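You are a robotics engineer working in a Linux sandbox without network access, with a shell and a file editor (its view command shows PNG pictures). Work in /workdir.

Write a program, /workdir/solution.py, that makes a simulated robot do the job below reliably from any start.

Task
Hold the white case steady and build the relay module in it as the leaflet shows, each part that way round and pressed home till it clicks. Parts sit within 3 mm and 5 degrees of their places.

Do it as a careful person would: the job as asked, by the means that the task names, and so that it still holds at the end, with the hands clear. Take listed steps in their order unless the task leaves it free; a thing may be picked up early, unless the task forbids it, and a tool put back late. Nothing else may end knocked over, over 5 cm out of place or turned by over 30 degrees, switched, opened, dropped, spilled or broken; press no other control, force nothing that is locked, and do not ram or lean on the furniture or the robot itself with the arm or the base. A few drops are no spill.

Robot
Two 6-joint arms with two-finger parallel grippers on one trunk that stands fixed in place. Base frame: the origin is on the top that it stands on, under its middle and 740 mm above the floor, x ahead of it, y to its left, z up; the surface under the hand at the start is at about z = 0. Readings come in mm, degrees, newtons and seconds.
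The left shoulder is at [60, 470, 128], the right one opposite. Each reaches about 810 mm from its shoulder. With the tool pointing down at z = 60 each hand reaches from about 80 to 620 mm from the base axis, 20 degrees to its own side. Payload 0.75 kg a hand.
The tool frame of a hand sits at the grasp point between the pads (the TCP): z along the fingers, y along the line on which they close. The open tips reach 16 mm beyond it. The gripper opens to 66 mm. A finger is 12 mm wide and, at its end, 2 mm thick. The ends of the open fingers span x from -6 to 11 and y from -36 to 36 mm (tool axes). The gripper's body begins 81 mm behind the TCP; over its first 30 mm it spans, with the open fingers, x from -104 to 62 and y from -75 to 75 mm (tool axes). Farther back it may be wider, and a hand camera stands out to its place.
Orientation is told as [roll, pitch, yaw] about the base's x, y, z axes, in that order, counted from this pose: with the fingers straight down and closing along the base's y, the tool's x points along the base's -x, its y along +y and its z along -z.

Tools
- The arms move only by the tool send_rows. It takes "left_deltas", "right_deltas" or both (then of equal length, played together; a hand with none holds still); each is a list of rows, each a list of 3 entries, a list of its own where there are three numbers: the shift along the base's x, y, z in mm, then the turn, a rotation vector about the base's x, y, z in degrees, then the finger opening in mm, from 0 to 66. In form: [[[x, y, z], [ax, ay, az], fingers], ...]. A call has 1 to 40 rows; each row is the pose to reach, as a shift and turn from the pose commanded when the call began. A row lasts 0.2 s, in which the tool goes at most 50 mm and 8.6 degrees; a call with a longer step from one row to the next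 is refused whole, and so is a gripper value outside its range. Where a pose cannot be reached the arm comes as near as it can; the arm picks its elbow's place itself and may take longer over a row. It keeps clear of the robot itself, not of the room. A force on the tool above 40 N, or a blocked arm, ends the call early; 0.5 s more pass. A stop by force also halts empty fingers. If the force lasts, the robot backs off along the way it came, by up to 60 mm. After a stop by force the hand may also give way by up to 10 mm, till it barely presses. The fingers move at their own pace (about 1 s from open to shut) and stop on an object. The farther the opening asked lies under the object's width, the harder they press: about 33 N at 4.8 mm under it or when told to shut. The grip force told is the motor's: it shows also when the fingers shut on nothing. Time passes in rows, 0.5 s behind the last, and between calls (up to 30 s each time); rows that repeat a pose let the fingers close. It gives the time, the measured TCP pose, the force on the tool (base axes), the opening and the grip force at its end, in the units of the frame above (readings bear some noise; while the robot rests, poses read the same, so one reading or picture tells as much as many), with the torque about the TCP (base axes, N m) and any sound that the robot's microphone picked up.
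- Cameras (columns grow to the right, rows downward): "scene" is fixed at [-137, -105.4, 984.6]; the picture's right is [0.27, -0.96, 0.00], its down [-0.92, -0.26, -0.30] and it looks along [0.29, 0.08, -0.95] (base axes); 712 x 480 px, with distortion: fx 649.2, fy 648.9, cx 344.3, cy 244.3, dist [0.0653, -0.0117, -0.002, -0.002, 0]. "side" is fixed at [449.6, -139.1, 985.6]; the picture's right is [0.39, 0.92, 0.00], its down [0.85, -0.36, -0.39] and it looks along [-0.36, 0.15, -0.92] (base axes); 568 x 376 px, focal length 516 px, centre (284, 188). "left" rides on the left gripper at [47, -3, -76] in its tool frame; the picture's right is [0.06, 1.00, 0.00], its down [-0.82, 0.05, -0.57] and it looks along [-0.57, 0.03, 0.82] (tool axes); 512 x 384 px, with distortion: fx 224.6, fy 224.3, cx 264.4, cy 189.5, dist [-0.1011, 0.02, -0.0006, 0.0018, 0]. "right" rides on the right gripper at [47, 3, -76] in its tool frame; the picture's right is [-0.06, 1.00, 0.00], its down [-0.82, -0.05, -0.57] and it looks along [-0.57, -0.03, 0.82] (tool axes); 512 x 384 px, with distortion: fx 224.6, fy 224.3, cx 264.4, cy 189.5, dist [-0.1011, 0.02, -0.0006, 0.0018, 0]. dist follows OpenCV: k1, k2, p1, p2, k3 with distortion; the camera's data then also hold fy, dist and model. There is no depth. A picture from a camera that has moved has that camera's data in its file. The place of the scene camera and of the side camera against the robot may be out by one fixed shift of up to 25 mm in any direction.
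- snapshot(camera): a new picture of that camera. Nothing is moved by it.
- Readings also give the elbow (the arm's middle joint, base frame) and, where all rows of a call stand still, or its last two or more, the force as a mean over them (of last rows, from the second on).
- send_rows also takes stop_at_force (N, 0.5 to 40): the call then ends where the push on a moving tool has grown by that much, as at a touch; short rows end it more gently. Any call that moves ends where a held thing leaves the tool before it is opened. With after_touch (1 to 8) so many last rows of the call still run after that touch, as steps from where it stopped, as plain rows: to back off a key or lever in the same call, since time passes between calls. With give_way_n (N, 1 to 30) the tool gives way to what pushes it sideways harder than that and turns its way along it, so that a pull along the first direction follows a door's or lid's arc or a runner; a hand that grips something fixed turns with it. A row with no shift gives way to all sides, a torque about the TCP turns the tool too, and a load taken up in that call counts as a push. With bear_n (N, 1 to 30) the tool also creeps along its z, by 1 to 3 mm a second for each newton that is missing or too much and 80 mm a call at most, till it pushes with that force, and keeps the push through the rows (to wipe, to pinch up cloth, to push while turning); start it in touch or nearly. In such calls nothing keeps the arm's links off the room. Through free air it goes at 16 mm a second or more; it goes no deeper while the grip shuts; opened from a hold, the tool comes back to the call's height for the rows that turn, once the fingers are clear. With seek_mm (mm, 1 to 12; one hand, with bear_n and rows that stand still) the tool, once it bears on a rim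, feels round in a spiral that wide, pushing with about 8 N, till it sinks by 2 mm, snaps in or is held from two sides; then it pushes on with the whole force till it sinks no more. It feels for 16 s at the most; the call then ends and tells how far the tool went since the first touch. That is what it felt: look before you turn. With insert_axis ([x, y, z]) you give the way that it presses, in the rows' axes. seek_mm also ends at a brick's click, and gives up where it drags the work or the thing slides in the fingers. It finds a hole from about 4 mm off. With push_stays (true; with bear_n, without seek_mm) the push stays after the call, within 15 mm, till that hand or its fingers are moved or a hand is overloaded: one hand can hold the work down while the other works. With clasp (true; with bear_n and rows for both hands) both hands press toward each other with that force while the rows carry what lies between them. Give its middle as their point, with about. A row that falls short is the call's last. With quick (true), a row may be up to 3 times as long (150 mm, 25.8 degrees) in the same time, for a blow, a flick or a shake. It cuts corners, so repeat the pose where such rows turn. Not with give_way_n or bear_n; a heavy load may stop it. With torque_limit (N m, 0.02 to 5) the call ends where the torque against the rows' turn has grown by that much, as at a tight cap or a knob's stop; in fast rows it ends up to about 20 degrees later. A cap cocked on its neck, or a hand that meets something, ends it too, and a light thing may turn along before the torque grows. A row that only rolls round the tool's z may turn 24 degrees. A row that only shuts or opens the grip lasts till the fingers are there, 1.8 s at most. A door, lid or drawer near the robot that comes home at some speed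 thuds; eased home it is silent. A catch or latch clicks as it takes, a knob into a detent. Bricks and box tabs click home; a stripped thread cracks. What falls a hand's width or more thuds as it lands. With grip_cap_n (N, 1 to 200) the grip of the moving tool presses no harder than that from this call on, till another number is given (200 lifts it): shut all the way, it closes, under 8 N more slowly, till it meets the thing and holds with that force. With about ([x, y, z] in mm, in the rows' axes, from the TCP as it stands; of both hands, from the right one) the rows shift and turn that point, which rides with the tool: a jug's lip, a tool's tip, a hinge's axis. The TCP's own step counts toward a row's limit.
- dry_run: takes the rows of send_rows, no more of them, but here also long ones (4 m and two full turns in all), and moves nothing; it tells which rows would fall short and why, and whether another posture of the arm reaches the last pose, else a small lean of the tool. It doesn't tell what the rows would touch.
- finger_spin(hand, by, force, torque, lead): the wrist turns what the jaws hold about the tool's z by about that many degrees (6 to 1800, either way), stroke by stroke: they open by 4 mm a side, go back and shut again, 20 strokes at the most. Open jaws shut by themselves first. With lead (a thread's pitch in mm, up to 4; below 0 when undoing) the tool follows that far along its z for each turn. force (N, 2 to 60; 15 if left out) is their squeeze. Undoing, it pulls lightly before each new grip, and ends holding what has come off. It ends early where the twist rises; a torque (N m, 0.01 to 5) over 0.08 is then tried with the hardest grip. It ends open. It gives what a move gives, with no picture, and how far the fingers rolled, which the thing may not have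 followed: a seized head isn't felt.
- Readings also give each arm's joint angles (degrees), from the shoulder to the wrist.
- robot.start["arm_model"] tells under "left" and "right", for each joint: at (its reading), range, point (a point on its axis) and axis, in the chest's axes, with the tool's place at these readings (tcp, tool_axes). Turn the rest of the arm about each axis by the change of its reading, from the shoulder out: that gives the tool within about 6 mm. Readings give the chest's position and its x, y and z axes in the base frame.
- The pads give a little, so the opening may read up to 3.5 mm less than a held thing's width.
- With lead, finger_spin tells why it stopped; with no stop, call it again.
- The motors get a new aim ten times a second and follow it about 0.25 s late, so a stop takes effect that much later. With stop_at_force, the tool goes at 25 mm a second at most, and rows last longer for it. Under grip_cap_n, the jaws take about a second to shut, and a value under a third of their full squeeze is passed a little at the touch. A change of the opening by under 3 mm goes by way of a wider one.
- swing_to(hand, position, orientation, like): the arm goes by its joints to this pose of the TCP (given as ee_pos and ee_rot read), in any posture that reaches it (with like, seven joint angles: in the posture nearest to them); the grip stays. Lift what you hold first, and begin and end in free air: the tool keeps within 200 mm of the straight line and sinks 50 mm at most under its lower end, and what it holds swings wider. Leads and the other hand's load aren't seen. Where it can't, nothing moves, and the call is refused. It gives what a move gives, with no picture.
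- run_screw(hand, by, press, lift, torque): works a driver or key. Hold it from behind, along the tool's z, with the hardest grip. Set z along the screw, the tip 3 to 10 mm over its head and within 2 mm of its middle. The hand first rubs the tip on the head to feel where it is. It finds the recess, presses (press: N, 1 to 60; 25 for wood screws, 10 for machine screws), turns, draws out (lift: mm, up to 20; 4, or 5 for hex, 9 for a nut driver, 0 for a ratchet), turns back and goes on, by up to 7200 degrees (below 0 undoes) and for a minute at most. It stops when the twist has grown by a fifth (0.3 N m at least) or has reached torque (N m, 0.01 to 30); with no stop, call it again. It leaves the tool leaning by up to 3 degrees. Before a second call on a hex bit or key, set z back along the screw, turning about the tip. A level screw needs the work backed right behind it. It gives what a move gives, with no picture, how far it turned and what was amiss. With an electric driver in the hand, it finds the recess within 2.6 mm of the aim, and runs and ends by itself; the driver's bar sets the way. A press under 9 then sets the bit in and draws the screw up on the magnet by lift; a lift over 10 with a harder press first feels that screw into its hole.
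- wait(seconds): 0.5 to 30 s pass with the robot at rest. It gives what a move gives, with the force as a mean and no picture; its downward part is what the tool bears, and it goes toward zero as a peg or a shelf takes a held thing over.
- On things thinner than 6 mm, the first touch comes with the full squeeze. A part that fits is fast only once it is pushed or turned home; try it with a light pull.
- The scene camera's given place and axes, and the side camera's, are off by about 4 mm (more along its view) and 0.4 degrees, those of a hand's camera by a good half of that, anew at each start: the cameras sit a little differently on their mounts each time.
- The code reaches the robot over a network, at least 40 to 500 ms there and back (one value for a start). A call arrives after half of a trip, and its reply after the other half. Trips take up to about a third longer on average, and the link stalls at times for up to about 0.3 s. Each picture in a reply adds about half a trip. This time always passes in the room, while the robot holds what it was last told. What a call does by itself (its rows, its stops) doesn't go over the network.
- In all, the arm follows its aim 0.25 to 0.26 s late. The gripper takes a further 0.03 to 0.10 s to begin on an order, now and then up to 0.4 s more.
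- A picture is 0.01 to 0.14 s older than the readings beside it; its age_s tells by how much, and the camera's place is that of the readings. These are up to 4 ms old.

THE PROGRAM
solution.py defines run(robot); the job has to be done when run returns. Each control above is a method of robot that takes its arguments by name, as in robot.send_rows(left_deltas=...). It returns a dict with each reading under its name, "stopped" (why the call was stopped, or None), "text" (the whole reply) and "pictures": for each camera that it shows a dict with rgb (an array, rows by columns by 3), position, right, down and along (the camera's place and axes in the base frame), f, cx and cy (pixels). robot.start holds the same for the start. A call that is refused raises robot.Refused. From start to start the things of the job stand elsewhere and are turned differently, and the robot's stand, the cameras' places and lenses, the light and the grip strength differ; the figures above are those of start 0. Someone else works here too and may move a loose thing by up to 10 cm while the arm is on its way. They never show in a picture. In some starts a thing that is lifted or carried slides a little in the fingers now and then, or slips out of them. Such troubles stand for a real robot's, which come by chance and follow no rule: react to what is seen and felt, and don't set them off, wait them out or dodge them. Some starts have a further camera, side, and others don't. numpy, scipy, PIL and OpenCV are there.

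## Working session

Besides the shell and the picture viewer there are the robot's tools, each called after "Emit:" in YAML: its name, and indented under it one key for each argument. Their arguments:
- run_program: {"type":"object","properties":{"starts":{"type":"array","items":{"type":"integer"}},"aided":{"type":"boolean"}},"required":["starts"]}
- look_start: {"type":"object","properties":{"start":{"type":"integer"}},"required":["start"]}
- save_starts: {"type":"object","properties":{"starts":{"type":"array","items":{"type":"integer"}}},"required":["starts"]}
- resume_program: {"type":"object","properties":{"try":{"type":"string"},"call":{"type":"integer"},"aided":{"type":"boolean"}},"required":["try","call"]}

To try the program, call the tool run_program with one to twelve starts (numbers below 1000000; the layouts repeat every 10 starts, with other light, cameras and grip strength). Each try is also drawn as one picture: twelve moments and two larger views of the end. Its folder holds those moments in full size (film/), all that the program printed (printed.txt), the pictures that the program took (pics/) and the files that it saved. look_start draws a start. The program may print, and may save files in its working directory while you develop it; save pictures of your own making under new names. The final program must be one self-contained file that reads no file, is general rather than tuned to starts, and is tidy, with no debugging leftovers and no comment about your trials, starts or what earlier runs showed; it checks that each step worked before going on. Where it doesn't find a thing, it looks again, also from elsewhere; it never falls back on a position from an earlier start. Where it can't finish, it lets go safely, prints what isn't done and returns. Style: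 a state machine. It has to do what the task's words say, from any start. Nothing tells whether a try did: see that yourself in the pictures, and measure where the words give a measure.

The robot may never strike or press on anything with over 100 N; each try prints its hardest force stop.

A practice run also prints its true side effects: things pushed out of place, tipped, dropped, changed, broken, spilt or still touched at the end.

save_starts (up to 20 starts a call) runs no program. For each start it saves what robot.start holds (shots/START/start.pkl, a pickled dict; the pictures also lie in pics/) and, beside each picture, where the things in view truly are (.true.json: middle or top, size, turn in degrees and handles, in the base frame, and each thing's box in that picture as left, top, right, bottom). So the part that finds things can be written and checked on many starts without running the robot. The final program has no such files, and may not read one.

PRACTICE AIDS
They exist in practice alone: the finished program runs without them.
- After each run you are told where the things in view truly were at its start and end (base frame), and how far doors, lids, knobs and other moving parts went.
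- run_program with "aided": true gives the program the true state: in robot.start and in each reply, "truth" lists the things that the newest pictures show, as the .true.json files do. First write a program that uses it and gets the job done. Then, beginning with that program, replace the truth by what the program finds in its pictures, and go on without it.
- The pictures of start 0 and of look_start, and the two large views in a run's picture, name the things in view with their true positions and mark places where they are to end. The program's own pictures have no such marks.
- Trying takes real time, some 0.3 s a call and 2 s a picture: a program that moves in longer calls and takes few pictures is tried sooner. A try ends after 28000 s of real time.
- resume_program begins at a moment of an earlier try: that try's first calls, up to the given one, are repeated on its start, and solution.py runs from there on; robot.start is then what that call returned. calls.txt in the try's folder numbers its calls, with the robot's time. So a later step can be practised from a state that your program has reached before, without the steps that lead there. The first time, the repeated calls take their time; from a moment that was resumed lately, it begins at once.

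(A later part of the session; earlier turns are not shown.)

```bash
cd /workdir; cat src/f_arm.py src/g_things.py
```

```text
# ----------------------------------------------------------------------------
# Moving: each joint sticks until its aim is beyond a band round where it stands.
# ----------------------------------------------------------------------------

USUAL_DROOP = np.array([0, -0.5, 0.2, 0, 0, 0])
STIFFNESS = np.array([2.7, 4.6, 4.8, 1.1, 2.5, 0.28])  # N m a degree


def bend(hand, joints, force, point=None):
    """How far the joints give under a force at the pads, or at a point of what they hold."""
    pose = tcp_at(hand, joints)
    lever = ((pose @ PAD)[:3, 3] if point is None else point) - pose[:3, 3]
    return jacobian(hand, joints).T @ np.r_[np.degrees(force), np.cross(lever, force)] / 1000 / STIFFNESS


class Trouble(Exception):
    """A step did not go as it should."""


class Arm:
    """One arm. Its joints and pose are what it reads, put right by the joints' offsets; its aim is as sent."""

    def __init__(self, hand, link):
        self.hand, self.link = hand, link
        self.opening, self.offsets, self.droop = OPEN, np.zeros(6), USUAL_DROOP
        self.given_mount = self.mount = None
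        self.read(link.reply)
        self.aim, self.adrift = self.read_pose, True

    @property
    def joints(self):
        return self.reading + self.offsets

    @property
    def pose(self):
        return tcp_at(self.hand, self.joints)

    def read(self, reply):
        pose = shift(*reply[self.hand + '_ee_pos'])
        pose[:3, :3] = Rotation.from_euler('xyz', reply[self.hand + '_ee_rot'], degrees=True).as_matrix()
        self.reading = np.delete(np.array(reply[self.hand + '_joint angles'], float), 2)
        self.read_pose = pose @ FINGERS_DOWN
        rates, error = jacobian(self.hand, self.reading), step_between(tcp_at(self.hand, self.reading), self.read_pose)
        self.reading += np.linalg.solve(rates.T @ rates + 2 * np.eye(6), rates.T @ error)
        self.gap = reply[self.hand + '_opening']
        self.force = np.array(reply.get(self.hand + '_mean force', reply[self.hand + '_contact_force']))

    def solve(self, pose):
        return joints_for(self.hand, pose, self.reading)

    def band(self):
        """Half the friction band of each joint; the shoulder's grows with the arm's reach."""
        _, fore, wrist, _ = links(self.hand, self.joints)
        reach = sum(norm((frame[:3, 3] - shoulder(self.hand))[:2]) for frame in (fore, wrist)) / 600
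        return np.array([0.12, 0.42 + 0.5 * reach, 0.34, 0.12, 0.12, 0.1])

    def lead(self):
        """How far each joint's aim is ahead of it."""
        aimed = self.solve(self.aim)
        return self.droop.copy() if aimed is None else wrapped(aimed - self.reading)

    def play(self, poses, opening=None, free=True, heading=None, **options):
        """Sends the aim through poses, one a row."""
        if opening is not None:
            self.opening = float(np.clip(opening, 0, OPEN))
        before = self.reading
        reply = self.link.send({self: poses}, **options)
        if 'out of reach' in reply['text']:
            self.aim = tcp_at(self.hand, self.reading + self.droop)
        elif free and not reply['stopped']:
            lead, band, moved = self.lead(), self.band(), self.reading - before
            sliding = np.sign(moved if heading is None else heading) * (np.abs(moved) > 0.25)
            self.droop = np.where(sliding, lead - sliding * band, np.clip(self.droop, lead - band, lead + band))
        return reply

    def grip(self, opening, **options):
        return self.play([self.aim], opening, free=False, **options)

    def aim_at(self, aim, speed=8.0, rest=0, **options):
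        """Takes the aim to a pose in short, even rows."""
        step = step_between(self.aim, aim)
        count = min(int(np.ceil(max(norm(step[:3]) / speed, norm(step[3:]) / 3, 1))), 36)
        rows = [stepped(self.aim, step * k / count) for k in range(1, count + 1)]
        return self.play(rows + [aim] * rest, **options)

    def aim_for(self, goal, slack=0.0):
        """The aim that just draws the arm to the goal.

        Wrist joints that are within slack degrees stay, and the stiffer joints make up for them.
        """
        wanted = self.solve(goal)
        if wanted is None:
            raise Trouble(f'the {self.hand} arm cannot reach its goal')
        error = wrapped(wanted - self.joints)
        stays = (np.abs(error) < slack) & (np.arange(6) >= 3)
        if stays.any():
            rates = jacobian(self.hand, self.joints)[:3]
            error[:3] += np.linalg.solve(rates[:, :3], rates[:, stays] @ error[stays])
        pull = np.clip(error / [0.02, 0.1, 0.04, 0.1, 0.1, 0.1], -1, 1)
        lead = np.where(stays, self.lead(), error + self.droop + pull * self.band())
        return tcp_at(self.hand, self.reading + lead)

    def relax(self):
        """Takes any push off the hand."""
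        aim = self.aim_for(self.pose)
        if norm(step_between(self.aim, aim)) > 1:
            self.aim_at(aim, free=False)

    def aim_to_push(self, goal, force):
        """The aim that draws the arm to the goal and there makes its pads push with a force."""
        joints = self.line(goal)[-1]
        onward = np.linalg.solve(jacobian(self.hand, joints), np.r_[unit(force), 0, 0, 0])
        leads = self.droop + self.band() * np.clip(onward / 0.03, -1, 1) + bend(self.hand, joints, force)
        return tcp_at(self.hand, joints - self.offsets + leads)

    def aim_to_stand(self, joints, force=np.zeros(3), point=None):
        """The aim that keeps the arm in a posture while it pushes with a force."""
        return tcp_at(self.hand, joints - self.offsets + self.droop + bend(self.hand, joints, force, point))

    def may_reach(self, pose, opening):
        """Asks the robot, which keeps its hands off its own body by a margin, whether a pose is allowed."""
        step = step_between(self.aim, pose)
        reply = self.link.call('dry_run', **{self.hand + '_deltas': [[step[:3].tolist(), step[3:].tolist(), opening]]})
        return 'no clear posture' not in reply['text']

    def settle(self, goal, tolerance=0.5, axis=(0, 0, 1), tries=5):
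        """Brings the arm to a goal nearby; it may be farther off along the axis than across it."""
        for _ in range(tries):
            error = step_between(self.pose, goal)
            along = error[:3] @ axis
            if max(norm(error[:3] - along * np.array(axis)), abs(along) / 2.5, norm(error[3:]) / 2.5) < tolerance:
                return True
            self.check(self.aim_at(self.aim_for(goal, slack=0.5), rest=1))
        return False

    def check(self, reply):
        if reply['stopped'] or 'out of reach' in reply['text']:
            raise Trouble(f'the {self.hand} arm was held up: {reply["stopped"] or "out of reach"}')
        return reply

    def line(self, goal):
        """Postures along a straight way of the TCP."""
        step = step_between(self.pose, goal)
        count = int(max(norm(step[:3]) / 3, norm(step[3:]), 1)) + 1
        path = [self.joints]
        for share in np.arange(1, count + 1) / count:
            path.append(joints_for(self.hand, stepped(self.pose, step * share), path[-1]))
            if path[-1] is None:
                raise Trouble(f'the {self.hand} arm cannot reach its goal')

    def swing(self, joints):
        """Goes to a posture nearby by the joints; this also makes the aim known exactly."""
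        aimed = joints - self.offsets + USUAL_DROOP
        pose = tcp_at(self.hand, aimed)
        angles = Rotation.from_matrix((pose @ FINGERS_DOWN)[:3, :3]).as_euler('xyz', degrees=True)
        reply = self.link.call('swing_to', hand=self.hand, position=pose[:3, 3].tolist(), orientation=angles.tolist(),
                               like=np.insert(aimed, 2, 0).tolist())
        self.adrift = 'is now the measured' in reply['text']
        self.aim, self.droop = self.read_pose if self.adrift else pose, USUAL_DROOP
        self.check(reply)

    def travel(self, path, opening=None):
        """Runs along a path; where the wrist lies straight, poses do not tell its posture, so there it swings."""
        straight = np.abs(path[:, 4]) < 10
        straight[0] |= self.adrift
        while straight.any() and not straight[straight.argmax():].all():
            first = straight.argmax()
            last = first + straight[first:].argmin()
            if first > 1:
                self.follow(path[:first], opening)
            self.swing(path[last])
            path, straight = np.r_[[self.joints], path[last:]], np.r_[False, straight[last:]]
        self.follow(path, opening)

    def follow(self, path, opening=None, speed=30.0, **options):
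        """Runs along closely spaced postures, easing in and out."""
        heading = np.gradient(path, axis=0)
        pulls = np.clip(heading / (0.05 * np.abs(heading).max() + 1e-9), -1, 1)
        aims = tcp_at(self.hand, path - self.offsets + self.droop + self.band() * pulls)
        ending = np.trunc(pulls[-8:].mean(axis=0) * 1.1)
        steps = [step_between(a, b) for a, b in zip([self.aim, *aims], aims)]
        cost = np.cumsum([max(norm(s[:3]) / speed, norm(s[3:]) / 6.0, 1e-6) for s in steps])
        rows, done = [], 0.0
        while done < cost[-1] - 1e-6:
            done = min(done + min(1.0, 0.4 + 0.6 * done, 0.2 + 0.5 * (cost[-1] - done)), cost[-1])
            k = min(np.searchsorted(cost, done), len(aims) - 1)
            before = cost[k - 1] if k else 0.0
            rows.append(stepped(aims[k - 1] if k else self.aim, steps[k] * (done - before) / (cost[k] - before)))
        while len(rows) > 40:
            self.check(self.play(rows[:40], opening, free=False))
            rows = rows[40:]
        return self.check(self.play(rows, opening, heading=ending, **options))

    def slide(self, goal, opening=None, speed=14.0, **options):
        return self.follow(self.line(goal), opening, speed, **options)

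    def rise(self, height):
        """Goes straight up, as far as the arm reaches."""
        for share in (1, 0.7, 0.4) if height > 5 else ():
            goal = shift(z=share * height) @ self.pose
            if reachable(self.hand, goal, self.joints) is not None:
                return self.slide(goal)


class Link:
    """The robot's controls, keeping both arms' readings up to date."""

    def __init__(self, robot):
        self.robot, self.reply = robot, robot.start
        self.arms = {hand: Arm(hand, self) for hand in HANDS}
        self.fixed_cameras = [camera for camera in ('scene', 'side') if camera in robot.start['pictures']]
        self.clicks = self.pops = 0

    def send(self, aims, **options):
        """Sends the aims of one arm or both through poses, one a row."""
        for arm, poses in aims.items():
            steps = [step_between(arm.aim, pose) for pose in poses]
            options[arm.hand + '_deltas'] = [[s[:3].tolist(), s[3:].tolist(), arm.opening] for s in steps]
        reply = self.call('send_rows', **options)
        for arm, poses in aims.items():
            arm.aim = poses[-1]
            if 'is now the measured' in reply['text']:
                arm.aim, arm.droop, arm.adrift = arm.read_pose, USUAL_DROOP, True
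            arm.adrift |= 'out of reach' in reply['text']
        return reply

    def ramp(self, aims, speed=5.0, rest=1):
        """Takes the aims of both arms to poses nearby, in step."""
        steps = {arm: step_between(arm.aim, aim) for arm, aim in aims.items()}
        count = int(np.clip(max(max(norm(s[:3]) / speed, norm(s[3:]) / 3) for s in steps.values()) + 1, 1, 36))
        shares = np.minimum(np.arange(1, count + rest + 1) / count, 1)
        return self.send({arm: [stepped(arm.aim, step * share) for share in shares] for arm, step in steps.items()})

    def call(self, control, **arguments):
        try:
            reply = getattr(self.robot, control)(**arguments)
        except self.robot.Refused as refusal:
            raise Trouble(f'{control} was refused: {refusal}')
        if 'left_ee_pos' in reply:
            self.reply = reply
            for arm in self.arms.values():
                arm.read(reply)
        heard = str(reply.get('heard'))
        self.clicks += heard.count('snap') + heard.count('click')
        self.pops += heard.count('pop')
        return reply
# ----------------------------------------------------------------------------
# The things of the job, and the leaflet's steps. A thing's x is the case's long
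# axis, away from the red corner; its y points to the back; z is up.
# ----------------------------------------------------------------------------

DOWN, TO_BACK, TO_FRONT = np.array([0.0, 0, -1]), np.array([0.0, 1, 0]), np.array([0.0, -1, 0])
BOARD_Z = 8.0
SOCKET_Z = BOARD_Z + 4.4
HOOD_Z = BOARD_Z + 1.6
PLUG_Z = BOARD_Z + 7.5
RAIL_HEIGHT = 12.0

TRAY_PLACES = {'orange relay 1': (-71.2, 30), 'blue relay 1': (-23.2, 30), 'blue relay 2': (24.8, 30),
               'orange relay 2': (72.8, 30), 'radio': (-75, -30), 'converter': (-31, -30),
               'fuse': (7, -30), 'display': (67, -30)}


@dataclass(eq=False)
class Grip:
    """Where the fingers take a thing, in its frame."""
    width: float
    opening: float       # before and after the hold
    middle: tuple        # x and y of the pads
    tips_z: float
    yaws: tuple          # directions in which the hand may face
    pitches: tuple       # leans of the hand, the best first

    def grasps(self):
        """Every grasp, with a small cost for being less handy."""
        return [(grasp_pose(self, yaw, pitch), 0.03 * rank) for yaw in self.yaws for rank, pitch in enumerate(self.pitches)]

    def is_met_by(self, gap):
        return abs(gap - self.width + 1) < 3.5


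@dataclass
class Step:
    """One part's way home, in the case's frame."""
    name: str
    kind: str
    hand: str
    home: np.ndarray
    axis: np.ndarray
    depth: float         # from meeting the rim to home

    @property
    def is_sideways(self):
        return self.axis is not DOWN

    @property
    def hides_case(self):
        return self.kind in ('board', 'hood')

    def short_of_home(self, gap):
        return shift(*-self.axis * gap) @ self.home


LEANS = (0, -6, -12, -18, -24, -30, -36, 8, 16, 24)
GRIPS = {
    'left ear': Grip(24, 44, (-89.3, 0), 4.0, (0, 180), (-45, -50, -40, -54, -34, -28, -22, 22, 28, 34)),
    'right ear': Grip(24, 44, (89.3, 0), 4.0, (180, 0), (-45, -50, -40, -54, -34, -28, -22, 22, 28, 34)),
    'board': Grip(14, 30, (5.6, 0), 14.0, (90, -90), LEANS + (30,)),
    'hood': Grip(56, 66, (0, 0), 26.0, (0, 180), LEANS + (30,)),
    'orange': Grip(29, 43, (0, 0), 17.0, (0, 180), LEANS),
    'blue': Grip(29, 43, (0, 0), 17.0, (0, 180), LEANS),
    'converter': Grip(32, 46, (0, 0), 15.0, (0, 180), LEANS),
    'radio': Grip(32, 46, (0, 0), 17.0, (0, 180), LEANS),
    'fuse': Grip(22, 36, (0, 0), 15.0, (0, 180), LEANS),
    'display': Grip(38, 52, (0, 0), 9.5, (0, 180), LEANS),
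    'plug': Grip(22, 36, (0, -5), 4.0, (90, -90), LEANS),
}
LENGTHWISE = [Grip(26, 36, (x, 0), 4.0, (0, 180, -10, 10, 170, -170), (-36, 24, 32)) for x in (-5, 5)]
STEPS = (
    [Step('board', 'board', 'left', shift(z=BOARD_Z), DOWN, 14 - BOARD_Z)]
    + [Step(name, name.split()[0], 'right', shift(x, 0, SOCKET_Z), DOWN, 5.5)
       for name, x in (('orange relay 1', -63), ('blue relay 1', -46), ('blue relay 2', -29),
                       ('orange relay 2', -12), ('converter', 27), ('fuse', 63), ('radio', 46))]
    + [Step('hood', 'hood', 'left', shift(z=HOOD_Z), DOWN, 36),
       Step('display', 'display', 'right', shift(36, 0, HOOD_Z + 41), DOWN, 7)]
    + [Step('front left plug', 'plug', 'right', upright(-36, -47.3, PLUG_Z, 0), TO_BACK, 8),
       Step('front right plug', 'plug', 'left', upright(36, -47.3, PLUG_Z, 0), TO_BACK, 8),
       Step('back right plug', 'plug', 'left', upright(36, 47.3, PLUG_Z, 180), TO_FRONT, 8),
       Step('back left plug', 'plug', 'right', upright(-36, 47.3, PLUG_Z, 180), TO_FRONT, 8)])

BULKS = {
    'case': [(-80, 80, -46, 46, 0, 14), (-102, 102, -12, 12, 0, 14)],
    'board': [(-76.5, 76.5, -42.5, 42.5, 0, 1.6), (-72.5, 71, -18, 18, 0, 10.1), (-1.4, 12.6, -20, 20, 0, 31.7)]
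    + [(x - 13, x + 13, y - 7, y + 7, 0, 20.4) for x in (-36, 36) for y in (-35.5, 35.5)],
    'rails': [(-50, 50, -48, 48, 0, 12)],
}


def grasp_pose(grip, yaw, pitch):
    """The tool's pose in the thing's frame."""
    tool = pointing((0, 0, 0), yaw, pitch)
    pad, corners = apply(tool, [3.0, 0, 10]), apply(tool, [[-1.8, 0, 16], [8.4, 0, 16]])
    return shift(grip.middle[0] - pad[0], grip.middle[1] - pad[1], grip.tips_z - corners[:, 2].min()) @ tool


class Thing:
    """A thing lies by itself, sits in another, or is held by an arm: its host."""

    def __init__(self, name, kind, place=None, host=None):
        self.name, self.kind, self.shape = name, kind, SHAPES.get(kind)
        self.floor = RAIL_HEIGHT if kind == 'board' else 0.0
        self.put(host, place)

    def put(self, host, place):
        self.host, self.place = host, place
        self.seen, self.site, self.astray = {}, None, False

    def fall(self):
        """It has left the hand, and has to be looked for below it."""
        pose = self.pose()
        self.put(None, upright(*pose[:2, 3], 0, yaw_of(pose)))
        self.floor, self.astray = 0.0, True

    def pose(self, arm=None):
        """Its pose; for an arm, as that arm's camera last saw it."""
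        if isinstance(self.host, Thing):
            return self.host.pose(arm) @ self.place
        if self.host:
            return self.host.pose @ self.place
        return self.seen[arm].pose() if arm in self.seen else self.place

    def root(self):
        return self.host.root() if isinstance(self.host, Thing) else self

    def bulk(self):
        if self.kind in BULKS:
            return [(np.array(b[::2], float), np.array(b[1::2], float)) for b in BULKS[self.kind]]
        return [(self.shape.low, self.shape.high)]

    def boxes(self):
        if self.kind == 'leaflet':
            sheet = self.pose() @ shift(0, -96, 0) @ turn(x=62)
            return [(sheet, np.array([-210.0, 0, -120]), np.array([210.0, 300, 0]))]
        return [(self.pose(), low, high) for low, high in self.bulk()]

    def balls(self):
        """Balls that fill it, in its host's frame."""
        found = []
        for low, high in self.bulk():
            radius = np.clip((high - low).min() / 2, 5, 12)
            inset = np.minimum(0.75 * radius, (high - low) / 2)
            ticks = [np.linspace(a, b, int(np.ceil((b - a) / 28)) + 1) for a, b in zip(low + inset, high - inset)]
            found += [[*centre, radius] for centre in itertools.product(*ticks)]
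        return placed(self.place, np.array(found))
```

```bash
cd /workdir; cat src/e_kin.py src/a_geom.py dev/exp_head.py; cat dev/plan_lib.py dev/plan_test.py
```

```text
# ----------------------------------------------------------------------------
# Arms: kinematics, the room they take, and ways round obstacles.
# ----------------------------------------------------------------------------

HANDS = ('left', 'right')
FINGERS_DOWN = np.diag([-1.0, 1.0, -1.0, 1.0])
UPPER_ARM, FOREARM, WRIST_TO_TCP = np.array([59.55, 0.0, 300.0]), 300.0, 199.7
JOINT_LOW = np.array([-170.0, -60.0, 12.0, -150.0, -100.0, -172.0])
JOINT_HIGH = np.array([170.0, 68.0, 172.0, 150.0, 123.0, 172.0])
OPEN = 66.0
PAD = shift(3, 0, 10)


def mirror(hand):
    return 1.0 if hand == 'right' else -1.0


def shoulder(hand):
    return np.array([60.0, -470.0 * mirror(hand), 128.0])


def hinge(axis, angles):
    """Turns about a coordinate axis, for any array of angles."""
    angles = np.radians(angles)
    poses = np.zeros(np.shape(angles) + (4, 4)) + np.eye(4)
    i, j = (axis + 1) % 3, (axis + 2) % 3
    poses[..., i, i] = poses[..., j, j] = np.cos(angles)
    poses[..., j, i], poses[..., i, j] = np.sin(angles), -np.sin(angles)
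    return poses


def links(hand, joints):
    """Frames of the upper arm, the forearm, the wrist and the TCP, for one posture or many."""
    sign, angle = mirror(hand), np.asarray(joints, float).T
    upper = shift(*shoulder(hand)) @ hinge(2, sign * angle[0]) @ hinge(1, angle[1])
    fore = upper @ shift(*UPPER_ARM) @ hinge(1, angle[2] - 90) @ hinge(0, sign * angle[3])
    wrist = fore @ shift(FOREARM) @ hinge(1, angle[4])
    return upper, fore, wrist, wrist @ hinge(0, sign * angle[5]) @ shift(WRIST_TO_TCP) @ hinge(1, 90)


def tcp_at(hand, joints):
    return links(hand, joints)[3]


def joints_for(hand, pose, near=np.zeros(6)):
    """Joint angles for a TCP pose, elbow up, the forearm rolled as in near; None if too far."""
    sign = mirror(hand)
    wrist = pose[:3, 3] - WRIST_TO_TCP * pose[:3, 2] - shoulder(hand)
    upper, reach = norm(UPPER_ARM), norm(wrist)
    if not 20 < reach < upper + FOREARM - 0.1:
        return None
    offset = np.arctan2(UPPER_ARM[0], UPPER_ARM[2])
    at_shoulder = np.arccos((upper ** 2 + reach ** 2 - FOREARM ** 2) / (2 * upper * reach))
    at_elbow = np.arccos((upper ** 2 + FOREARM ** 2 - reach ** 2) / (2 * upper * FOREARM))
    pan, lean, bend = np.degrees([np.arctan2(wrist[1], wrist[0]),
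                                  np.arctan2(norm(wrist[:2]), wrist[2]) - at_shoulder - offset,
                                  np.pi - at_elbow + offset])
    rest = (inverse(turn(z=pan) @ turn(y=lean + bend - 90)) @ pose @ turn(y=-90))[:3, :3]
    roll, pitch, spin = np.degrees([np.arctan2(rest[1, 0], -rest[2, 0]),
                                    np.arccos(np.clip(rest[0, 0], -1, 1)),
                                    np.arctan2(rest[0, 1], rest[0, 2])])
    joints = np.array([sign * pan, lean, bend, sign * roll, pitch, sign * spin])
    if abs(wrapped(joints[3] - near[3])) > 90:
        joints[3:] = wrapped(joints[3] + 180), -pitch, wrapped(joints[5] + 180)
    return joints


def reachable(hand, pose, near=np.zeros(6)):
    """Joint angles for a pose, if they lie within the joints' working ranges."""
    joints = joints_for(hand, pose, near)
    return joints if joints is not None and ((joints > JOINT_LOW) & (joints < JOINT_HIGH)).all() else None


def postures_for(hand, poses, near=np.zeros(6)):
    """Joint angles for the poses in turn, as far as they can be reached."""
    return list(itertools.takewhile(lambda joints: joints is not None, (reachable(hand, pose, near) for pose in poses)))


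def jacobian(hand, joints):
    """TCP shift (mm) and turn (degrees) for a degree of each joint."""
    here = tcp_at(hand, joints)
    return np.stack([step_between(here, there) / 0.01 for there in tcp_at(hand, joints + 0.01 * np.eye(6))], axis=1)


def pointing(position, yaw=0.0, pitch=0.0, roll=0.0):
    """A TCP pose with the fingers down, then leant in its own axes."""
    return shift(*position) @ turn(z=yaw) @ FINGERS_DOWN @ turn(y=pitch) @ turn(x=roll)


def beads(first, last, count):
    """Balls (x, y, z, radius) in a row."""
    return np.linspace(first, last, count)


def twins(*balls):
    """Balls with their mirror images across y."""
    return np.r_[np.array(balls, float), np.array(balls) * [1, -1, 1, 1]]


UPPER_BALLS = np.r_[beads([0, 0, 100, 28], [0, 0, 260, 28], 5), twins([0, 28, 300, 26], [60, 22, 300, 28])]
FORE_BALLS = np.r_[beads([45, 0, 0, 28], [150, 0, 0, 26], 4), [[186, 0, 0, 33], [258, 0, -14, 32]],
                   twins([229, 23, -3, 31], [262, 9, 10, 22], [298, 11, 3, 24])]
WRIST_BALLS = twins([9, 10, -3, 23], [37, 10, 11, 26], [58, 11, 16, 23], [42, 7, -19, 20])
HAND_BALLS = np.r_[beads([10, -64, -94, 15], [10, 64, -94, 15], 7), beads([-11, -65, -94, 15], [-11, 65, -94, 15], 7),
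                   [[0, 0, -130, 32], [-42, 0, -122, 18], [50, 0, -81, 14], [32, 0, -98, 12]],
                   twins([-78, 7, -121, 14], [-98, 12, -112, 15])]
TIP_BALLS = np.array([[x, y, z, r] for z, y, r, xs in ((14.5, 1.5, 1.5, (-0.3, 6.9)), (10.5, 1.5, 1.5, (-1.5, 7.6)),
                                                       (6, 2, 2, (-2.3, 7.8)), (1, 3, 3, (-2.8, 7.7)),
                                                       (-6, 4.5, 4.5, (-3.5, 7.5)), (-16, 8, 7.5, (-4, 7)))
                      for x in xs])
ROOT_BALLS = np.array([[-6, 14, -33, 12], [9, 14, -33, 12], [-8, 22, -55, 17], [10, 22, -55, 18]], float)


def both_fingers(balls, opening):
    return twins(*balls + [0, opening / 2, 0, 0])


def hand_balls(opening):
    return np.r_[HAND_BALLS, both_fingers(np.r_[TIP_BALLS, ROOT_BALLS], opening)]


def placed(frames, balls):
    """Balls carried into the base frame by one frame or many."""
    centres = balls[:, :3] @ np.swapaxes(frames[..., :3, :3], -1, -2) + frames[..., None, :3, 3]
    return np.concatenate([centres, np.broadcast_to(balls[:, 3:], centres.shape[:-1] + (1,))], axis=-1)


def arm_balls(hand, joints, tool_balls):
    groups = UPPER_BALLS, FORE_BALLS, WRIST_BALLS, tool_balls
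    return np.concatenate([placed(frame, balls) for frame, balls in zip(links(hand, joints), groups)], axis=-2)


POST_BALLS = np.r_[[[0, 0, 14, 50], [0, 0, 36, 49], [0, 0, 74, 40]], beads([-10, 0, 115, 23], [-198, 0, 640, 23], 24)]
BASE_BALLS = np.array([[60 + x, y, z, r] for y in (-470, 470)
                       for x, z, r in ((0, 15, 66), (0, 60, 66), (0, 130, 60), (-140, 30, 70))])
SHOULDER_BALLS = twins([60, 470, 128, 135])
NO_BALLS = np.zeros((0, 4))
BASE_PLATES = [(shift(60, y) @ turn(z=yaw), np.array([-98.0, -41, 0]), np.array([98.0, 41, 70]))
               for y in (-470, 470) for yaw in (0, 45, 90, 135)]
WALL_Y = 597.0
MARGIN, ARM_GAP = 25.0, 8.0
WAYS_OUT = [unit(np.array([0.0, 0, 1]))] + [unit(np.array([np.cos(angle), np.sin(angle), rise]))
                                            for rise in (2.5, 0.9, 0.15) for angle in np.radians(np.arange(0, 360, 45))]


def ball_gaps(balls, others):
    nearest = (cdist(balls[..., :3].reshape(-1, 3), others[:, :3]) - others[:, 3]).min(axis=1, initial=np.inf)
    return nearest.reshape(balls.shape[:-1]) - balls[..., 3]


def box_gaps(balls, boxes):
    centres, gaps = balls[..., :3].reshape(-1, 3).T.copy(), np.inf
    for pose, low, high in boxes:
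        local = pose[:3, :3].T @ (centres - apply(pose, (low + high) / 2)[:, None])
        beyond = np.abs(local) - (high - low)[:, None] / 2
        gaps = np.minimum(gaps, np.sqrt((np.maximum(beyond, 0) ** 2).sum(axis=0)) + np.minimum(beyond.max(axis=0), 0))
    return (gaps - balls[..., 3].ravel()).reshape(balls.shape[:-1])


class Room:
    """What one arm, with what it holds, has to keep clear of."""

    def __init__(self, hand, tool_balls, boxes, balls=NO_BALLS, load_balls=NO_BALLS):
        self.hand, self.tool_balls, self.loaded = hand, np.r_[tool_balls, load_balls], len(load_balls)
        self.boxes, self.balls = BASE_PLATES + boxes, np.r_[POST_BALLS, BASE_BALLS, balls]

    def clearance(self, postures):
        """The least gap in mm for each posture."""
        whole = arm_balls(self.hand, np.atleast_2d(postures), self.tool_balls)
        upper_arm, balls = np.split(whole, [len(UPPER_BALLS)], axis=1)
        gripper = whole[:, -len(self.tool_balls):]
        gaps = np.minimum(np.minimum(ball_gaps(balls, self.balls), box_gaps(balls, self.boxes)),
                          balls[..., 2] - balls[..., 3])
        if self.loaded:
            gaps[:, -self.loaded:] = np.minimum(gaps[:, -self.loaded:], ball_gaps(balls[:, -self.loaded:], SHOULDER_BALLS))
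        own = np.linalg.norm(gripper[:, :, None, :3] - upper_arm[:, None, :, :3], axis=-1)
        own = own - gripper[:, :, None, 3] - upper_arm[:, None, :, 3]
        return np.min([gaps.min(axis=1), (WALL_Y - whole[..., 1] - whole[..., 3]).min(axis=1), own.min(axis=(1, 2))],
                      axis=0)

    def way_out(self, start, margin=MARGIN):
        """Postures that lead from a tight spot to where there is more room, upward where that will do."""
        path, lengths = [start], np.arange(6, 73, 6)
        for _ in range(3):
            here, pose, best = self.clearance(path[-1])[0], tcp_at(self.hand, path[-1]), (1.0, [])
            for way in WAYS_OUT if here < margin - 2 else ():
                leg = postures_for(self.hand, [shift(*way * length) @ pose for length in lengths], path[-1])
                gaps = self.clearance([path[-1], *leg])
                dips = np.maximum.accumulate(np.maximum(min(here, 12) - gaps, 0))
                gains = np.minimum(gaps, margin) - here - 8 * dips - np.r_[0, lengths][:len(gaps)] * (0.16 - 0.14 * way[2])
                best = max(best, (gains.max(), leg[:gains.argmax()]), key=lambda pair: pair[0])
            path += best[1]
        return path

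    def route(self, start, goal):
        """Postures from start to goal: out of any tight spot, through free air, and in again."""
        out, back = self.way_out(start), self.way_out(goal)
        for first, last, margin in ((out, back, MARGIN), ([start], [goal], MARGIN), (out, back, MARGIN / 2)):
            corners = self.crossing(first[-1], last[-1], margin)
            if corners is not None:
                return spaced([*first, *corners, *last[::-1]])
        return None

    def crossing(self, start, goal, margin):
        """Corners of a way from start to goal that keeps the margin, or as much of it as the two ends allow."""
        ends = np.minimum(self.clearance([start, goal]) - 2, margin)
        random = np.random.default_rng(1)

        def raised(joints, height):
            pose = shift(*random.normal(size=2) * height / 4, height) @ tcp_at(self.hand, joints)
            found = reachable(self.hand, pose, joints)
            return joints if found is None or abs(found[5] - joints[5]) > 90 else found

        def is_free(path):
            spots = tcp_at(self.hand, path)[:, :3, 3]
            away = np.linalg.norm(spots[:, None] - spots[[0, -1]], axis=2)
            needed = np.minimum((ends + 0.15 * away).min(axis=1), margin)
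            return all((self.clearance(path[k::5]) >= needed[k::5]).all() for k in range(min(5, len(path))))

        for attempt in range(160):
            heights = random.uniform(0.3, 1, size=2) * min(40 + 15 * attempt, 260)
            corners = [raised(start, heights[0]), raised(goal, heights[1])] if attempt else []
            if attempt > 12 and attempt % 2:
                middle = np.mean(corners, axis=0) + random.normal(size=6) * [15, 10, 10, 8, 15, 50]
                corners.insert(1, np.clip(middle, JOINT_LOW, JOINT_HIGH))
            if is_free(spaced([start, *corners, goal])):
                return corners
        return None


def spaced(corners):
    """Postures at most 1.5 degrees apart along straight lines between the corners."""
    rates = np.array([1, 1, 1, 0.6, 0.6, 0.4]) / 1.5
    return np.concatenate([corners[:1]] + [np.linspace(a, b, int(np.abs((b - a) * rates).max()) + 2)[1:]
                                           for a, b in zip(corners, corners[1:])])
import itertools
from contextlib import contextmanager
from dataclasses import dataclass
from enum import Enum

import cv2
import numpy as np
from scipy.spatial import ConvexHull, cKDTree
from scipy.spatial.distance import cdist
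from scipy.spatial.transform import Rotation

# ----------------------------------------------------------------------------
# Poses: 4 x 4 matrices in mm; angles in degrees.
# ----------------------------------------------------------------------------


def shift(x=0.0, y=0.0, z=0.0):
    pose = np.eye(4)
    pose[:3, 3] = x, y, z
    return pose


def turn(x=0.0, y=0.0, z=0.0):
    pose = np.eye(4)
    pose[:3, :3] = cv2.Rodrigues(np.radians([float(x), float(y), float(z)]))[0]
    return pose


def inverse(pose):
    back = np.eye(4)
    back[:3, :3] = pose[:3, :3].T
    back[:3, 3] = -pose[:3, :3].T @ pose[:3, 3]
    return back


def apply(pose, points):
    return np.asarray(points, float) @ pose[:3, :3].T + pose[:3, 3]


def from_twist(twist):
    """The pose of a shift and a rotation vector, given as six numbers."""
    return shift(*twist[:3]) @ turn(*twist[3:])


def to_twist(pose):
    return np.r_[pose[:3, 3], Rotation.from_matrix(pose[:3, :3]).as_rotvec(degrees=True)]


def step_between(start, end):
    """Shift and turn from one pose to another, in the axes they are given in."""
    angles = Rotation.from_matrix(end[:3, :3] @ start[:3, :3].T).as_rotvec(degrees=True)
    return np.r_[end[:3, 3] - start[:3, 3], angles]


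def stepped(pose, step):
    return shift(*(pose[:3, 3] + step[:3])) @ turn(*step[3:]) @ shift(*-pose[:3, 3]) @ pose


def yaw_of(pose):
    return np.degrees(np.arctan2(pose[1, 0], pose[0, 0]))


def tilt_of(pose):
    return np.degrees(np.arccos(np.clip(pose[2, 2], -1, 1)))


def wrapped(angle):
    return (angle + 180) % 360 - 180


def upright(x, y, z, yaw):
    return shift(x, y, z) @ turn(z=yaw)


def norm(vector):
    return float(np.linalg.norm(vector))


import pickle,time,json,glob,traceback,io,os
np.set_printoptions(precision=1,suppress=True,linewidth=200)
class Rec:
    def __init__(s,r):s.r=r;s.start=r.start;s.log=[];s.Refused=r.Refused;s.notes=[];s.base=0;s.t0=time.time()
    def __getattr__(s,n):
        def f(**k):
            r=getattr(s.r,n)(**k);s.log.append((n,k,{**r,'pictures':{c:{**p,'rgb':cv2.imencode('.png',p['rgb'])[1]} for c,p in r.get('pictures',{}).items()}}))
            if s.said() not in([],['taken']):print('  !',len(s.log),s.said())
            return r
        return f
    def said(s):return [x[:260] for x in s.log[-1][2]['text'].split('\n') if not x.startswith(('left_','right_','t:','chest','left j','right j','stops so','hardest'))]
    def save(s):
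        pickle.dump((s.start,s.log),open('log.pkl','wb'));pickle.dump(s.notes,open('notes.pkl','wb'))
def truth_pose(t):return upright(t['centre'][0],t['centre'][1],t['foot_top_z'][0],t['yaw'])
REC=None
def _named():
    N={('shape',k):v for k,v in SHAPES.items()};N.update({('step',s.name):s for s in STEPS});N.update({('grip',k):v for k,v in GRIPS.items()});N.update({('grip',f'pin{k}x'):v for k,v in enumerate(LENGTHWISE)})
    N.update({('state',s.name):s for s in State});N.update({('class',k):v for k,v in globals().items() if isinstance(v,type) and v.__module__==Shape.__module__});N['robot',0]=REC;return N
class Pk(pickle.Pickler):
    def persistent_id(s,o):return s.ids.get(id(o))
class Unpk(pickle.Unpickler):
    def persistent_load(s,p):return _named()[tuple(p.split('|')) if p[-1]!='0' or p.startswith('step') else (p.split('|')[0],0)]
def checkpoint(job,tag):
    n=len(REC.log)+REC.base;keep=job.link.reply,job.trouble;job.link.reply=None
    if job.trouble:job.trouble=(type(job.trouble).__name__,getattr(job.trouble,'thing',None))
    p=Pk(open(f'ck_{n}.pkl','wb'),4);p.ids={id(v):f'{k[0]}|{k[1]}' for k,v in _named().items()}
    if not os.path.exists(f'ck_{n}.done'):p.dump(job)
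    job.link.reply,job.trouble=keep;print('CK',n,f'({len(REC.log)})',tag,f'{time.time()-REC.t0:.0f}s')
def restore(run,n):
    job=Unpk(open(glob.glob(f'/workdir/runs/{run}*/ck_{n}.pkl')[0],'rb')).load();REC.base=n;job.link.reply=REC.start
    if job.trouble:k,t=job.trouble;job.trouble=globals()[k](t or 'earlier')
    for k,v in vars(Job(REC)).items():vars(job).setdefault(k,v)
    if isinstance(job.done,list):
        job.done={n:next(t for t in job.things.values() if t.host is job.case and np.allclose(t.place,s.home)) for n,s in zip(job.done,STEPS)};job.step=STEPS[min(len(job.done),13)]
    for t in job.things.values():vars(t).setdefault('astray',False);vars(t).setdefault('floor',12. if t.kind=='board' else 0.)
    return job
_measure=Bench.measure
def measure(job,view,thing,level,guess=None):
    g=thing.pose(view.eye.arm) if guess is None else guess
    f=_measure(job,view,thing,level,guess);e=f.edges
    if VERBOSE>(guess is not None):print('   see',len(REC.log),thing.name,f'sup {f.support:.2f} n {f.count}',to_twist(inverse(g@shift(*thing.shape.middle))@f.seen@shift(*thing.shape.middle)).round(1),f'tilt {tilt_of(f.seen):.1f} z {f.seen[2,3]:.1f}')
    call=max([i for i,x in enumerate(REC.log) if x[0]=='snapshot' and x[1]['camera']==view.eye.source],default=-1)
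    if e is not None:REC.notes.append(dict(call=call,name=thing.name,kind=thing.kind,pose=f.pose,guess=inverse(view.pose)@g,held=isinstance(thing.host,Arm),cam=view.given,mount=view.eye.arm and view.eye.arm.mount,given_mount=view.eye.arm and view.eye.arm.given_mount,support=f.support,a=view.project(apply(f.pose,e.points-e.halves*.5)).astype('f2'),b=view.project(apply(f.pose,e.points+e.halves*.5)).astype('f2'),w=e.weight.astype('f2')))
    return f
Bench.measure=measure
_rate=Bench.rate
def rate(job,view,thing,guess):
    f=_rate(job,view,thing,guess)
    if VERBOSE:print(f'   rate {len(REC.log)} {view.eye.source} {thing.name} q {f.quality:.2f} sup {f.support:.2f} at',f.seen[:3,3].round(0),f'{yaw_of(f.seen):.0f} tilt {tilt_of(f.seen):.1f}')
    return f
Bench.rate=rate
_offset=Worker.offset
def offset(job,step,part):
    o=_offset(job,step,part)
    if VERBOSE:a=part.host;print(f'  offset {len(REC.log)} {o[0]:.1f}',o[1],o[2],'F',a.force,'case',job.case.pose(a)[:3,3],f'{yaw_of(job.case.pose(a)):.1f}',job.holder.force if job.hold else '')
    return o
Worker.offset=offset
def desc(G):
    return f"y{yaw_of(G@FINGERS_DOWN):.0f}p{np.degrees(np.arcsin(G[:3,2]@(turn(z=yaw_of(G@FINGERS_DOWN))[:3,0])))*-1:.0f}" if G is not None else '-'
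def _wrap(name):
    f=getattr(Job,name)
    def g(job):
        if name!='on_survey':checkpoint(job,name[3:].upper()+' '+(job.step.name if job.step else ''))
        if STOP(job):return State.END
        out=f(job)
        if name=='on_choose' and job.plan.take:P=job.plan;print(f'  plan {P.score:.0f} take {P.take.score:.0f} {P.take.thing.name} {desc(P.take.grasp)} hold {P.hold.score:.0f} {desc(P.hold.grasp)} x {P.hold.grip.middle}')
        if name in('on_find','on_finish','on_make_room'):report(job)
        return out
    setattr(Job,name,g)
for _n in [n for n in vars(Job) if n.startswith('on_')]:_wrap(_n)
STOP=lambda job:False
VERBOSE=1
def from_truth(job,T):
    n=0
    for t in T:
        k=t['name'].split()[-1]
        if k in('case','board','hood','leaflet'):job.things[k].place=truth_pose(t)
        if k=='display':job.tray.place=truth_pose(t)@shift(-67,30,-5)
        if k=='plug':job.plugs[n].place=truth_pose(t);n+=1
    job.things['rails'].place=job.things['board'].place@shift(z=-12)
def report(job):
    print(' chart',job.chart.errors[:12],job.chart.errors[24:],[(t.name,*[round(float(x)) for x in(*t.place[:2,3],yaw_of(t.place))]) for t in job.known() if t.host is None and t.kind!='rails'])
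class Tee:
    def __init__(s):s.f=open('trace.txt','w');s.o=sys.stdout
    def write(s,x):
        s.f.write(x);s.f.flush();s.line=getattr(s,'line','')+x
        if s.line.endswith('\n'):
            if not s.line.startswith((' ','CK')) or 'pop' in s.line or ('stopped' in s.line and 'seek' not in s.line and 'sank' not in s.line):s.o.write(s.line)
            s.line=''
    def flush(s):pass
def main(r):Job(r).run()
def run(robot):
    global REC
    REC=r=Rec(robot);sys.stdout=Tee()
    try:main(r)
    except Exception:print(traceback.format_exc(limit=-4).replace('\n','\n.'))
    finally:print(f'real {time.time()-r.t0:.0f}s cpu {time.process_time():.0f}s');sys.stdout=sys.stdout.o;r.save()
import pickle,glob,json,time,sys
exec(open('/tmp/lib.py').read())
def all_truth(st):
    T={}
    for f in glob.glob(f'/workdir/shots/{st}/pics/*.true.json')+glob.glob(f'/workdir/shots/{st+10}/pics/*.true.json'):
        for t in json.load(open(f))['things']:
            if not any(u['name']==t['name'] and norm(np.subtract(u['centre'],t['centre']))<8 for u in T.values()):T[len(T)]=t
    return list(T.values())
class R:pass
def desc(G):
    return f"y{yaw_of(G@FINGERS_DOWN):.0f}p{np.degrees(np.arcsin(G[:3,2]@(turn(z=yaw_of(G@FINGERS_DOWN))[:3,0])))*-1:.0f}" if G is not None else '-'
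def mk(st):
    r=R();r.start=pickle.load(open(f'/workdir/shots/{st}/start.pkl','rb'));job=Job(r);from_truth(job,all_truth(st));return job
def plan_all(job,first=10,last=14):
    out=[];sc=[]
    for k,step in enumerate(STEPS[:last]):
        if k<first:job.things[step.name].put(job.case,step.home);continue
        parts=[job.things[step.name]] if step.name in job.things else [t for t in job.plugs if t.host is None]
        takes=sorted([o for p in parts for o in job.takes(step,p)],key=lambda o:-o.score);holds=job.holds(step)
        P=job.paired(takes,holds);sc.append(P.score)
        if P.take:out.append(f"{P.score:.0f}({P.take.score:.0f},{P.hold.score:.0f},{ball_gaps(P.take.balls,P.hold.balls).min():.0f}) {desc(P.take.grasp)} H{desc(P.hold.grasp)}@{P.hold.grasp[0,3]-step.home[0,3]:.0f}")
        else:out.append(f'none({len(takes)},{len(holds)})')
        (P.take.thing if P.take else parts[0]).put(job.case,step.home)
    return sc,' | '.join(out)
exec(open('plan_lib.py').read())
def may(arm,pose,op):
    B=placed(pose,hand_balls(op));a=np.linalg.norm(B[:,:2]-shoulder(arm.hand)[:2],axis=1)-104;b=B[:,2]-79
    return (np.hypot(np.maximum(a,0),np.maximum(b,0))-B[:,3]).min()>10 and ball_gaps(B,POST_BALLS[:2]).min()>12
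Arm.may_reach=may
for st in eval(sys.argv[1]):
    job=mk(st);out=[];t0=time.time();job.berth=job.case.pose().copy()
    while len(job.done)<14:
        try:s=Job.__dict__['on_choose'].__closure__[0].cell_contents(job)
        except Trouble as t:out.append(str(t));break
        if s is State.MAKE_ROOM:out.append(f'ROOM{step_between(job.berth,job.target[0])[[0,1,5]].round()} {job.target[1].hand} {job.target[1].score:.0f}');job.case.place=job.target[0];job.hold=None
        elif s is State.RELAY:p,h,pl=job.target;out.append(f'RELAY{"hood" if h else ""}{to_twist(pl)[[0,1,5]].round()} {p.score:.0f} {desc(p.grasp)}');p.thing.put(h,pl);job.hold=None
        else:
            P=job.plan;out.append(f'{job.step.name[:3]} {P.score:.0f}'+(f'[{desc(P.take.grasp)} {desc(P.hold.grasp)} e{reachable(P.take.hand,job.case.pose()@job.step.home@P.take.grasp)[2]:.0f}]' if job.step.is_sideways else '')+('' if P.hold is job.hold else 'H'));job.hold=P.hold;job.part.put(job.case,job.step.home);job.done[job.step.name]=job.part;job.link.clicks+=1;job.rearranged=0
    print(st,' '.join(out),f'{time.time()-t0:.0f}s',flush=True)
```

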